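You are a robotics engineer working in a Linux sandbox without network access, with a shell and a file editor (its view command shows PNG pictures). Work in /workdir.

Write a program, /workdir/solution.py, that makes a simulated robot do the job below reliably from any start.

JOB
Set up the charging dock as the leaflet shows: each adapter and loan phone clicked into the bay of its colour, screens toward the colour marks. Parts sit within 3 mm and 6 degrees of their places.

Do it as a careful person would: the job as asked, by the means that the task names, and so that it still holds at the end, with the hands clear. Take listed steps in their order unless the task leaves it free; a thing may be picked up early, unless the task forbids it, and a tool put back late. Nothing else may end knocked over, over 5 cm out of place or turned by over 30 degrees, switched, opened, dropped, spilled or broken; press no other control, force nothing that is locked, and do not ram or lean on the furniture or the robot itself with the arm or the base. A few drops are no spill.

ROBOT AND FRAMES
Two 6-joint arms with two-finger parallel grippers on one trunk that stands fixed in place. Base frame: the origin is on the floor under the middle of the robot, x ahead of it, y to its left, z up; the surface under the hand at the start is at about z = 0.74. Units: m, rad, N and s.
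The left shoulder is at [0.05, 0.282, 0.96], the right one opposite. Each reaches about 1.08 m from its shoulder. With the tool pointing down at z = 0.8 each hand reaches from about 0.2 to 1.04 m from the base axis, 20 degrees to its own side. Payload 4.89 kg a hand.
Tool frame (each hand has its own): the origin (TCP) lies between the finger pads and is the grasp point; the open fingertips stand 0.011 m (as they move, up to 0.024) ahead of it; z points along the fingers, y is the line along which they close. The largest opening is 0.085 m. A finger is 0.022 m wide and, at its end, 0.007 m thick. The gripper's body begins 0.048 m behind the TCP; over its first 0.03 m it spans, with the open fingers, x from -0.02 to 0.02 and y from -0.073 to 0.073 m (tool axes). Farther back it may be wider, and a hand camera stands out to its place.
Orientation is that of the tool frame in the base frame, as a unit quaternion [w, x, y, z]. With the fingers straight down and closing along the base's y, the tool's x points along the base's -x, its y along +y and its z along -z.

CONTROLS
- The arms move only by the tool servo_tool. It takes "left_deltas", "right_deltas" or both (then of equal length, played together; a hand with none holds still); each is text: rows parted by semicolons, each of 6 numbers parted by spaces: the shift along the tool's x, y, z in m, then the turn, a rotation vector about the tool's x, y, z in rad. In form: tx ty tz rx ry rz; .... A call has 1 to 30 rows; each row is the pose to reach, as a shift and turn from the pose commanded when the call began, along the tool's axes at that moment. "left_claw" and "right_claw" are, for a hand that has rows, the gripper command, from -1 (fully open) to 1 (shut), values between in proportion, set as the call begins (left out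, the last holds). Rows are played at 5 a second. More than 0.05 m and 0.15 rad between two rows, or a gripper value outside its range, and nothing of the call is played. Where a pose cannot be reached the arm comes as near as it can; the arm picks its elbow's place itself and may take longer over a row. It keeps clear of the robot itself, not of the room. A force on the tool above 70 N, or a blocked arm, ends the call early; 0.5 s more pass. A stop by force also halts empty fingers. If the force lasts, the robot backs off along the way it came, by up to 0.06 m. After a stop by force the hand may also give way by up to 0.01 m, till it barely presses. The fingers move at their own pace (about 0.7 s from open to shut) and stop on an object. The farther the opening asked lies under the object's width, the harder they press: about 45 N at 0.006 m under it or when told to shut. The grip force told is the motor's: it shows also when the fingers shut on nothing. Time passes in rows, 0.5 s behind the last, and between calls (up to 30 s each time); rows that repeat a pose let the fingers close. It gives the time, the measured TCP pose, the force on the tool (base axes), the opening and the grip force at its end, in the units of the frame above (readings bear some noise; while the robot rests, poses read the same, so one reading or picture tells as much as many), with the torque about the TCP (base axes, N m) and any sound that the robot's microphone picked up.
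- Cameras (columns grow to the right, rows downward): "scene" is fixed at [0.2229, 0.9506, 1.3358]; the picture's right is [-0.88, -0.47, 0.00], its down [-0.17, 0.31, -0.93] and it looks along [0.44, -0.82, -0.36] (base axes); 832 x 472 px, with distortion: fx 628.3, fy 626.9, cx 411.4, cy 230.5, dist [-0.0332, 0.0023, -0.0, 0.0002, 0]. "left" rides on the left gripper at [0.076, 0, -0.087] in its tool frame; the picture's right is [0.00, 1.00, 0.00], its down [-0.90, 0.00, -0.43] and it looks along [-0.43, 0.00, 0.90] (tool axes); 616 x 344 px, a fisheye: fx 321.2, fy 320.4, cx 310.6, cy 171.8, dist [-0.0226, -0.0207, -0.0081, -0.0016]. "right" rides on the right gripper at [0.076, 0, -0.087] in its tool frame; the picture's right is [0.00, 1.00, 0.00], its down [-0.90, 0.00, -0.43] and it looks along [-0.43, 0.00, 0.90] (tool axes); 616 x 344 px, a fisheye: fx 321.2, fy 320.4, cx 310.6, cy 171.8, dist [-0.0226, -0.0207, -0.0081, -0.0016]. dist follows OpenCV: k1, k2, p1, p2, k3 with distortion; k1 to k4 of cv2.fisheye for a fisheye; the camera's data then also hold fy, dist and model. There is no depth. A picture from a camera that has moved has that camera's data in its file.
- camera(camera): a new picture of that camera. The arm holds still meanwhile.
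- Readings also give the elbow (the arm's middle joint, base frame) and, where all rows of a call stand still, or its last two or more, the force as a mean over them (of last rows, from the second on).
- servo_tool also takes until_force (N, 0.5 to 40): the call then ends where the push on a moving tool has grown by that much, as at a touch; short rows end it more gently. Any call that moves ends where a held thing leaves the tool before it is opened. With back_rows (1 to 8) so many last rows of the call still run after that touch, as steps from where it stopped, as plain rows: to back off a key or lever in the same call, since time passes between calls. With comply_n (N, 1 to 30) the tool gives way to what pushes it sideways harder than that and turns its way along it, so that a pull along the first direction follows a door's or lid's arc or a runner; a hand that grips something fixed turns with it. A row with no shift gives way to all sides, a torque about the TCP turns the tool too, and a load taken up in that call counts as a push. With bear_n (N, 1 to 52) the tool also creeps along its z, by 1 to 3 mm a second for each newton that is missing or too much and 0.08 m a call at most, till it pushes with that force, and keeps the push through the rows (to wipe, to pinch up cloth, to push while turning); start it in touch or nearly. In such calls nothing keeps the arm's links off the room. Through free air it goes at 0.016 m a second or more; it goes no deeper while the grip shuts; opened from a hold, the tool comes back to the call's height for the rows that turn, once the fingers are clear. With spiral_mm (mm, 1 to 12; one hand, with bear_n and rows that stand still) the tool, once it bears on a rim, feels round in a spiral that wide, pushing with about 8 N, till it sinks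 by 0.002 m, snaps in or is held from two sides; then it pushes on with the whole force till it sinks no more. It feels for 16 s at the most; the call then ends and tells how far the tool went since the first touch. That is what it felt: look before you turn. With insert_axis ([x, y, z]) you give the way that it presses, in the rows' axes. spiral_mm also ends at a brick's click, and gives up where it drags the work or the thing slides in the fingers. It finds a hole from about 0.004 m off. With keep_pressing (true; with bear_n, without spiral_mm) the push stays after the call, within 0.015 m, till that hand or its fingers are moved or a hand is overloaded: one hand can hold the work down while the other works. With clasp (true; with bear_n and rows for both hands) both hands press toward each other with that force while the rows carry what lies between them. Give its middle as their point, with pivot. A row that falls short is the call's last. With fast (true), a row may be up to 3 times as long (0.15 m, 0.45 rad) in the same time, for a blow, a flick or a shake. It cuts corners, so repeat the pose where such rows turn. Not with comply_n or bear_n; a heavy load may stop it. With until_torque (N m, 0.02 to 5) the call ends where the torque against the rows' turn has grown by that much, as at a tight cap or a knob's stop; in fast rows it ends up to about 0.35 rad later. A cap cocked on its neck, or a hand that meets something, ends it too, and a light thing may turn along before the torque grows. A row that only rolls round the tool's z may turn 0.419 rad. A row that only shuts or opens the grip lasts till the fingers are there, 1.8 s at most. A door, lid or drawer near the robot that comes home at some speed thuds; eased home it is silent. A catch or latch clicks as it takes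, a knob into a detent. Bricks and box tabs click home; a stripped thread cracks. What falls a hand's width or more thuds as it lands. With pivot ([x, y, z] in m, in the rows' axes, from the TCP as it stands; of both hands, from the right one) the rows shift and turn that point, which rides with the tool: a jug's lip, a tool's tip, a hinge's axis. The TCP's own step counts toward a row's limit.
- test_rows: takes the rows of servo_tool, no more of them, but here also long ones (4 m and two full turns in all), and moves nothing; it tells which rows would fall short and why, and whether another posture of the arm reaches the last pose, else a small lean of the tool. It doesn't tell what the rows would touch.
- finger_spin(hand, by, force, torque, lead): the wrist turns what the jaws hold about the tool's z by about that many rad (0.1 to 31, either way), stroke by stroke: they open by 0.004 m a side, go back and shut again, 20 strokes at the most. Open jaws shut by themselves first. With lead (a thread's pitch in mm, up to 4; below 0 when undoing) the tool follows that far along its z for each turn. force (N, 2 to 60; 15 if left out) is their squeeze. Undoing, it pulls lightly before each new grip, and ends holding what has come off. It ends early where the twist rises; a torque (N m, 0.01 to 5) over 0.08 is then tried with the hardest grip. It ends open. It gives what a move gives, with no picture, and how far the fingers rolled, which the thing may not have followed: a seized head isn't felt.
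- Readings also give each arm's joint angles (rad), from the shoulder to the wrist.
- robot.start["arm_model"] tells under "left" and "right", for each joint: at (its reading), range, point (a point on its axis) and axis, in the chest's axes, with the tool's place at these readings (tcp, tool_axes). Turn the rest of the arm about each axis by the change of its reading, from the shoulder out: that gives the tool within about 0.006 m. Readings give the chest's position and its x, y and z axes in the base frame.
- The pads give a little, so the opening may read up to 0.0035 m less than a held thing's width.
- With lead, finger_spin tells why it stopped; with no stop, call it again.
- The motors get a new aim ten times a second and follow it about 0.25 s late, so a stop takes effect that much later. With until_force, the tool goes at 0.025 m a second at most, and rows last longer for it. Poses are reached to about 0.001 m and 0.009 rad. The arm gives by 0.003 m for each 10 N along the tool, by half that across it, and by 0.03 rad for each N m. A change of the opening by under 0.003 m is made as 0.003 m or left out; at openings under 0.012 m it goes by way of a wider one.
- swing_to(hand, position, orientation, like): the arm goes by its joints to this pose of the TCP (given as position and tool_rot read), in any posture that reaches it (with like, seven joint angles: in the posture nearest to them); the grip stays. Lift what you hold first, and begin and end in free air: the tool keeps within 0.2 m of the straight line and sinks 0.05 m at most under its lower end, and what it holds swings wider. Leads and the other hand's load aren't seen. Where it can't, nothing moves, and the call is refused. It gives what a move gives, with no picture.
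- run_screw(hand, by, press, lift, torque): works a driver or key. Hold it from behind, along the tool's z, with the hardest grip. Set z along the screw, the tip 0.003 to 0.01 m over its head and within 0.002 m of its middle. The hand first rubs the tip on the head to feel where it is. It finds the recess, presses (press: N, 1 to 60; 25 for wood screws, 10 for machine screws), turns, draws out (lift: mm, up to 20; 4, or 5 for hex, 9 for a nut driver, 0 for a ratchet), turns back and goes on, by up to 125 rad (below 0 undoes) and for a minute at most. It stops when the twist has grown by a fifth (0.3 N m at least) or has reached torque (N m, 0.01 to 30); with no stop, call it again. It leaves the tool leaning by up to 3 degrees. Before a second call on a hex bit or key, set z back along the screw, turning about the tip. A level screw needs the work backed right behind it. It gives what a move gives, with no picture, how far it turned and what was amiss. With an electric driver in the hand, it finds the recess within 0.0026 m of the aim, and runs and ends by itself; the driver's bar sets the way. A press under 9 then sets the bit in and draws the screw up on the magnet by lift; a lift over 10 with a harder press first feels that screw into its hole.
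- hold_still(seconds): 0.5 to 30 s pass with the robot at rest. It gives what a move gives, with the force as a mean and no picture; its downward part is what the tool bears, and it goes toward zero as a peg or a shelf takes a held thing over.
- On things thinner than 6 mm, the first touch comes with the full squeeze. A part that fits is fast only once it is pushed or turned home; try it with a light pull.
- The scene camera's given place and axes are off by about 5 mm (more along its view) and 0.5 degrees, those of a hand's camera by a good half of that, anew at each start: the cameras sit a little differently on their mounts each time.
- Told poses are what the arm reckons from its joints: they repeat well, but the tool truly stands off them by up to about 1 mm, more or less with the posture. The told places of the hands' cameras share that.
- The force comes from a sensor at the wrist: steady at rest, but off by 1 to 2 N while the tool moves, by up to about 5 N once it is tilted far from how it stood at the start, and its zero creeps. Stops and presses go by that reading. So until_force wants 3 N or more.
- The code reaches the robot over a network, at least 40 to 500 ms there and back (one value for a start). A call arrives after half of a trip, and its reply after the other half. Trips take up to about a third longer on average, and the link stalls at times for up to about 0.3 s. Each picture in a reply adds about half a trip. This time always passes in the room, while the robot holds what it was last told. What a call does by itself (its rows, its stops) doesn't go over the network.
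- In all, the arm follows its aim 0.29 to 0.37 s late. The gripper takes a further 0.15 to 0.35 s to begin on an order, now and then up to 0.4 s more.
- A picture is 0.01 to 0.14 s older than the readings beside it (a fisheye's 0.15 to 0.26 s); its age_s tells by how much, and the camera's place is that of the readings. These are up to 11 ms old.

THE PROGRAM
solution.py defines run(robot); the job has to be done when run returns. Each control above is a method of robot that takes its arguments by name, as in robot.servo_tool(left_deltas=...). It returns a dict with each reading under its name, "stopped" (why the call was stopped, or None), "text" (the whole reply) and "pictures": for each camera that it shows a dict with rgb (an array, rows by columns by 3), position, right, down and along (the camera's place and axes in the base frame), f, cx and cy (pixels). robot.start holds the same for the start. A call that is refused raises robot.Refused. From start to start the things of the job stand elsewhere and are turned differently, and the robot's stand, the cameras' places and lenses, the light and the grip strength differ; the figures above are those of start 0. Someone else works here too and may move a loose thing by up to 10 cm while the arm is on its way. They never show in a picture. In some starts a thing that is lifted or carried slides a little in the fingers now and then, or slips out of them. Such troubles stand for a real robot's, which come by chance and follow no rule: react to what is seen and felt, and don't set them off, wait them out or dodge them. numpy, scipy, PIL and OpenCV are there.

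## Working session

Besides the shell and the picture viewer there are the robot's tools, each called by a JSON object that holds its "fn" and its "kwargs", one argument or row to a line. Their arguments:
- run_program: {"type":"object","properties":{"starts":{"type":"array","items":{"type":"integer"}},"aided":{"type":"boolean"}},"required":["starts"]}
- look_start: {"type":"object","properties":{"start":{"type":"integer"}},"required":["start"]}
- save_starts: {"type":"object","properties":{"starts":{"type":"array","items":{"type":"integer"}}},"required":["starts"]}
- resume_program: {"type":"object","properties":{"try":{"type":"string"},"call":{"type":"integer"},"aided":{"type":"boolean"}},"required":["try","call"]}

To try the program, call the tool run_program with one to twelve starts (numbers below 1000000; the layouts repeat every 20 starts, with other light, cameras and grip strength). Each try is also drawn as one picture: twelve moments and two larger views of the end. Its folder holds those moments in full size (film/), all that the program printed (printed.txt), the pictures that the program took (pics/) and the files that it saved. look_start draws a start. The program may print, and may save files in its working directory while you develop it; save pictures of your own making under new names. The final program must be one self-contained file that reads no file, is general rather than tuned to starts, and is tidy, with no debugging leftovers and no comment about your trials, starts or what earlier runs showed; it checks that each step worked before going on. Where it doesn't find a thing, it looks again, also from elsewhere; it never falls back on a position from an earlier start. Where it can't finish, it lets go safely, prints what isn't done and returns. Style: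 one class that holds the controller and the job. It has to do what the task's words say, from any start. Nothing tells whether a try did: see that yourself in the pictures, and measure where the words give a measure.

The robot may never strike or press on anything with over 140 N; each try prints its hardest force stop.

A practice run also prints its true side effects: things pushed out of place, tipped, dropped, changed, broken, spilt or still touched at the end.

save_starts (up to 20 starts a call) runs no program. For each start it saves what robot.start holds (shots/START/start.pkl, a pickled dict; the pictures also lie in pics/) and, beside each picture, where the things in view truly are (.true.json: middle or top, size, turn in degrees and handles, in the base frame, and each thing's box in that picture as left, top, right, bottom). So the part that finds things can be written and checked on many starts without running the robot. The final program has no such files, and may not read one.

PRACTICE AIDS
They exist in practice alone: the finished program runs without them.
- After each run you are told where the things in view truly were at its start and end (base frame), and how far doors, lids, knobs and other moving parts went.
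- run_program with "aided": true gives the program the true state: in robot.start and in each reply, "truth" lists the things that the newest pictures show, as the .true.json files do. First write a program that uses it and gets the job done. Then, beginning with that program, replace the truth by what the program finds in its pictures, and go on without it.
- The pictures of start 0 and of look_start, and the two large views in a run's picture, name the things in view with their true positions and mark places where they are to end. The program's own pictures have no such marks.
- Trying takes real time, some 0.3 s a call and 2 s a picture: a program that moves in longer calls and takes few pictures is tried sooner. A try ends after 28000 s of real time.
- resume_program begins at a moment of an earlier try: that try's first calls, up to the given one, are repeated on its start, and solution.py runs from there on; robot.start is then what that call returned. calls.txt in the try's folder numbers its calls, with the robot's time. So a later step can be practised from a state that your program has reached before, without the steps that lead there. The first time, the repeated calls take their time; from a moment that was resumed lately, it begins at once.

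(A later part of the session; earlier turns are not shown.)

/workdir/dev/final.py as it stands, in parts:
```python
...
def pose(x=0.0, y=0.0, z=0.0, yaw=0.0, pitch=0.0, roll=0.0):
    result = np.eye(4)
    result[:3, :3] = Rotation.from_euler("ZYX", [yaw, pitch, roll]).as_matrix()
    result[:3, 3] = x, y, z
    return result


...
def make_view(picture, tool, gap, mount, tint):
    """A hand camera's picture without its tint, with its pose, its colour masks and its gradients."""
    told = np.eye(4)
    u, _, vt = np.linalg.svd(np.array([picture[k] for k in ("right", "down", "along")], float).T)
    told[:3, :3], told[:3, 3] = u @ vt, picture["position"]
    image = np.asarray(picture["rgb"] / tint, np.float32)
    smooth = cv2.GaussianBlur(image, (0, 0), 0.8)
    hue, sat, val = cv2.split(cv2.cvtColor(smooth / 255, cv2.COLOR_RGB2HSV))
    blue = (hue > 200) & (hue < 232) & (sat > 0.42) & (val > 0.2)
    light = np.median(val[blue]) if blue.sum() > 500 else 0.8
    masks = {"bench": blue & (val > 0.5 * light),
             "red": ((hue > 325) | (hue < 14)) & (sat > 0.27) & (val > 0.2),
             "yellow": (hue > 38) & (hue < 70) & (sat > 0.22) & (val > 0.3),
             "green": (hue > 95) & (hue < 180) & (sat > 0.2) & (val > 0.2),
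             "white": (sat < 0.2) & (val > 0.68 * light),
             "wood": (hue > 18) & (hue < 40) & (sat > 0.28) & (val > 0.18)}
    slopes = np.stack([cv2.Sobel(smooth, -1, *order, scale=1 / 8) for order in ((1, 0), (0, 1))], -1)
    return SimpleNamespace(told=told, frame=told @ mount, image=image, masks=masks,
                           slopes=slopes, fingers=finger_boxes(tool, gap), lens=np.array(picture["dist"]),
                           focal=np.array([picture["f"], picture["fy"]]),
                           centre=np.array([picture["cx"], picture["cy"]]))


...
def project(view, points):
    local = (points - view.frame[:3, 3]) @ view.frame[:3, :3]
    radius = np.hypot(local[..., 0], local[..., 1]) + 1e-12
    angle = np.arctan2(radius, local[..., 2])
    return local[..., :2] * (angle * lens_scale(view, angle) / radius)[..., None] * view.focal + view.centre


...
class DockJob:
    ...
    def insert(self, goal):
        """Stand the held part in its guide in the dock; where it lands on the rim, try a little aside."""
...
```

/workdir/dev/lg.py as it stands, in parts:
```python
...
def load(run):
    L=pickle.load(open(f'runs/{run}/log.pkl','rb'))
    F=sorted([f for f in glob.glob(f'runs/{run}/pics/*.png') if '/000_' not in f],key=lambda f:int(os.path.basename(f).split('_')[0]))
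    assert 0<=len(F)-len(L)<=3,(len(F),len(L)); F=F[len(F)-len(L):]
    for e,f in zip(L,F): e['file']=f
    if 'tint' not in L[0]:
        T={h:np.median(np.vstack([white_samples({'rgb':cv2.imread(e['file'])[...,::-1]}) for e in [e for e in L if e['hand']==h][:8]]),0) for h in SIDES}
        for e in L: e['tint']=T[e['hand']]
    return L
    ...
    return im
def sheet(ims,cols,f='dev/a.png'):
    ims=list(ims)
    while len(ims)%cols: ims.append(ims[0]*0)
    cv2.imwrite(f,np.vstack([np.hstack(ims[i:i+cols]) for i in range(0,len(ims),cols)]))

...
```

```bash
cd /workdir && cat > dev/t51.py <<'E'
import sys,json,glob; sys.path.insert(0,'dev')
from final import *
rows=[]
for run,(x,y) in {'029_start4817':(.825,-.05),'029_start7723':(.725,-.05),'029_start640211':(.875,-.1),'026_start30':(.825,-.1),'027_start38':(.825,.05)}.items():
    best=None
    for f in sorted(glob.glob(f'runs/{run}/pics/*.png'),key=lambda f:int(f.split('/')[-1].split('_')[0])):
        if 'scene' in f: continue
        p=json.load(open(f[:-4]+'.json'))
        if not(abs(p['position'][2]-1.143)<0.02 and abs(abs(p['position'][1]-y)-.04)<0.015): continue
        p['rgb']=cv2.imread(f)[...,::-1]; v=make_view(p,pose(z=5),0.05,np.eye(4),np.ones(3))
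        best=(best or [])+[(f,v)]
    k=-6 if run=='026_start30' else -4
    f,v=best[k]; px=project(v,np.array([[x,y,0.79]]))[0].astype(int)
    im=cv2.imread(f)[px[1]-55:px[1]+30,px[0]-160:px[0]+160]; im=cv2.resize((255*(im/255)**0.6).astype(np.uint8),None,fx=4,fy=3,interpolation=cv2.INTER_CUBIC)
    cv2.putText(im,f[5:],(8,22),0,0.7,(0,255,255),2); rows.append(im)
cv2.imwrite('dev/a.png',np.vstack(rows))
E
python dev/t51.py; cmp solution.py runs/029_start4817/solution.py && cmp solution.py dev/solution_20of20.py && echo final-identical; cat runs/02[5679]_*/printed.txt | sed 's/the \(red \|yellow \|green \|white \)/the /' | sort | uniq -c; grep -l slipped runs/02[5679]_*/printed.txt | wc -l
```

```text
final-identical
      2 Setback: the adapter did not click home.
      1 Setback: the adapter had to be laid down anew.
      3 Setback: the adapter is not free to be gripped.
      6 Setback: the adapter slipped out of the fingers.
      2 Setback: the back rest is upside down.
      6 Setback: the back rest slipped out of the fingers.
      1 Setback: the phone missed its plug.
      4 Setback: the phone slipped out of the fingers.
      1 Setback: there is no free way for the left hand.
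     30 The dock is set up.
9
```

View /workdir/dev/a.png

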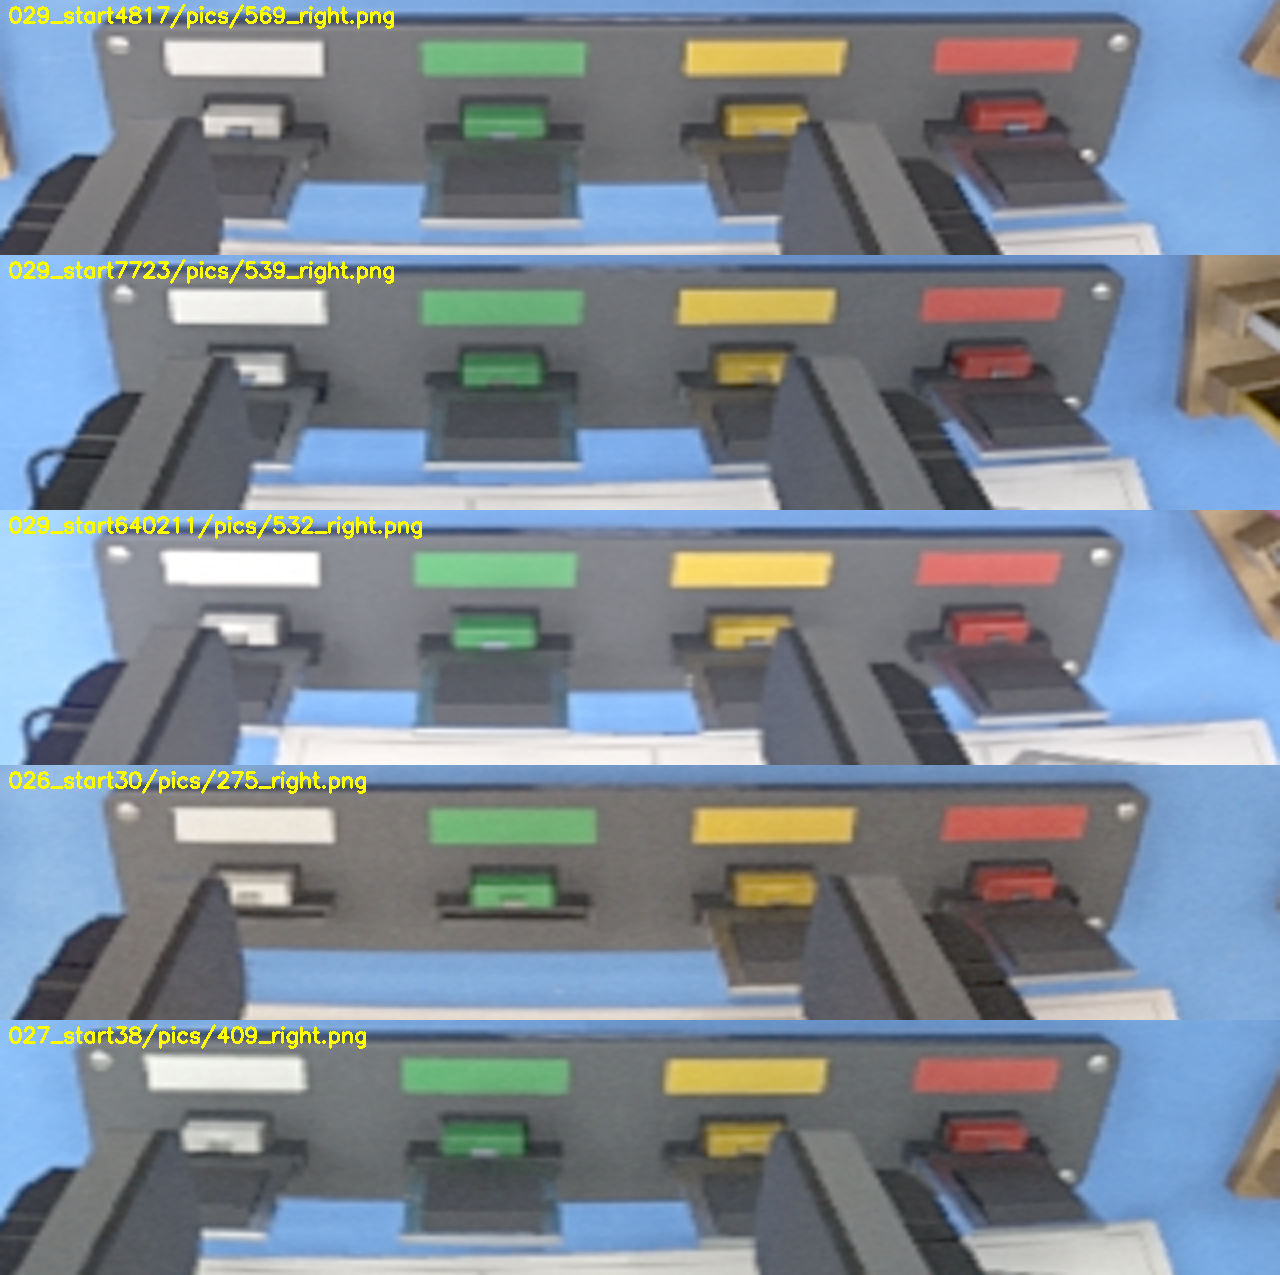

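```bash
cd /workdir && sed -i "s/k=-6 if run=='026_start30' else -4/k=-4/; s/np.vstack(rows)/rows[3]/" dev/t51.py && python dev/t51.py && cmp solution.py runs/029_start42002/solution.py && echo final-identical
```

```text
final-identical
```

View /workdir/dev/a.png

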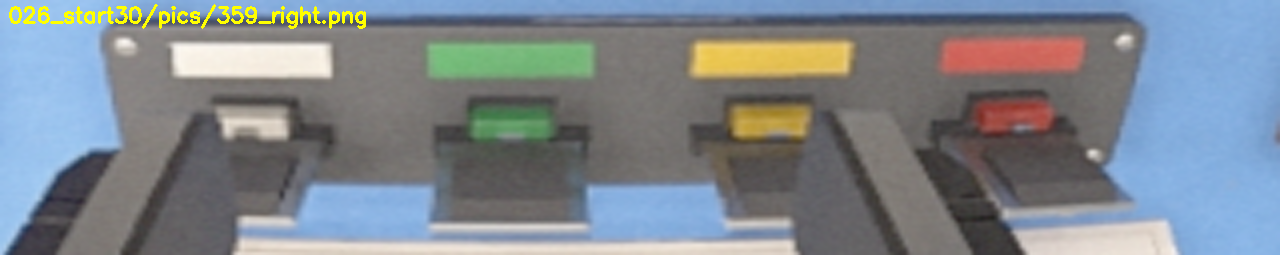

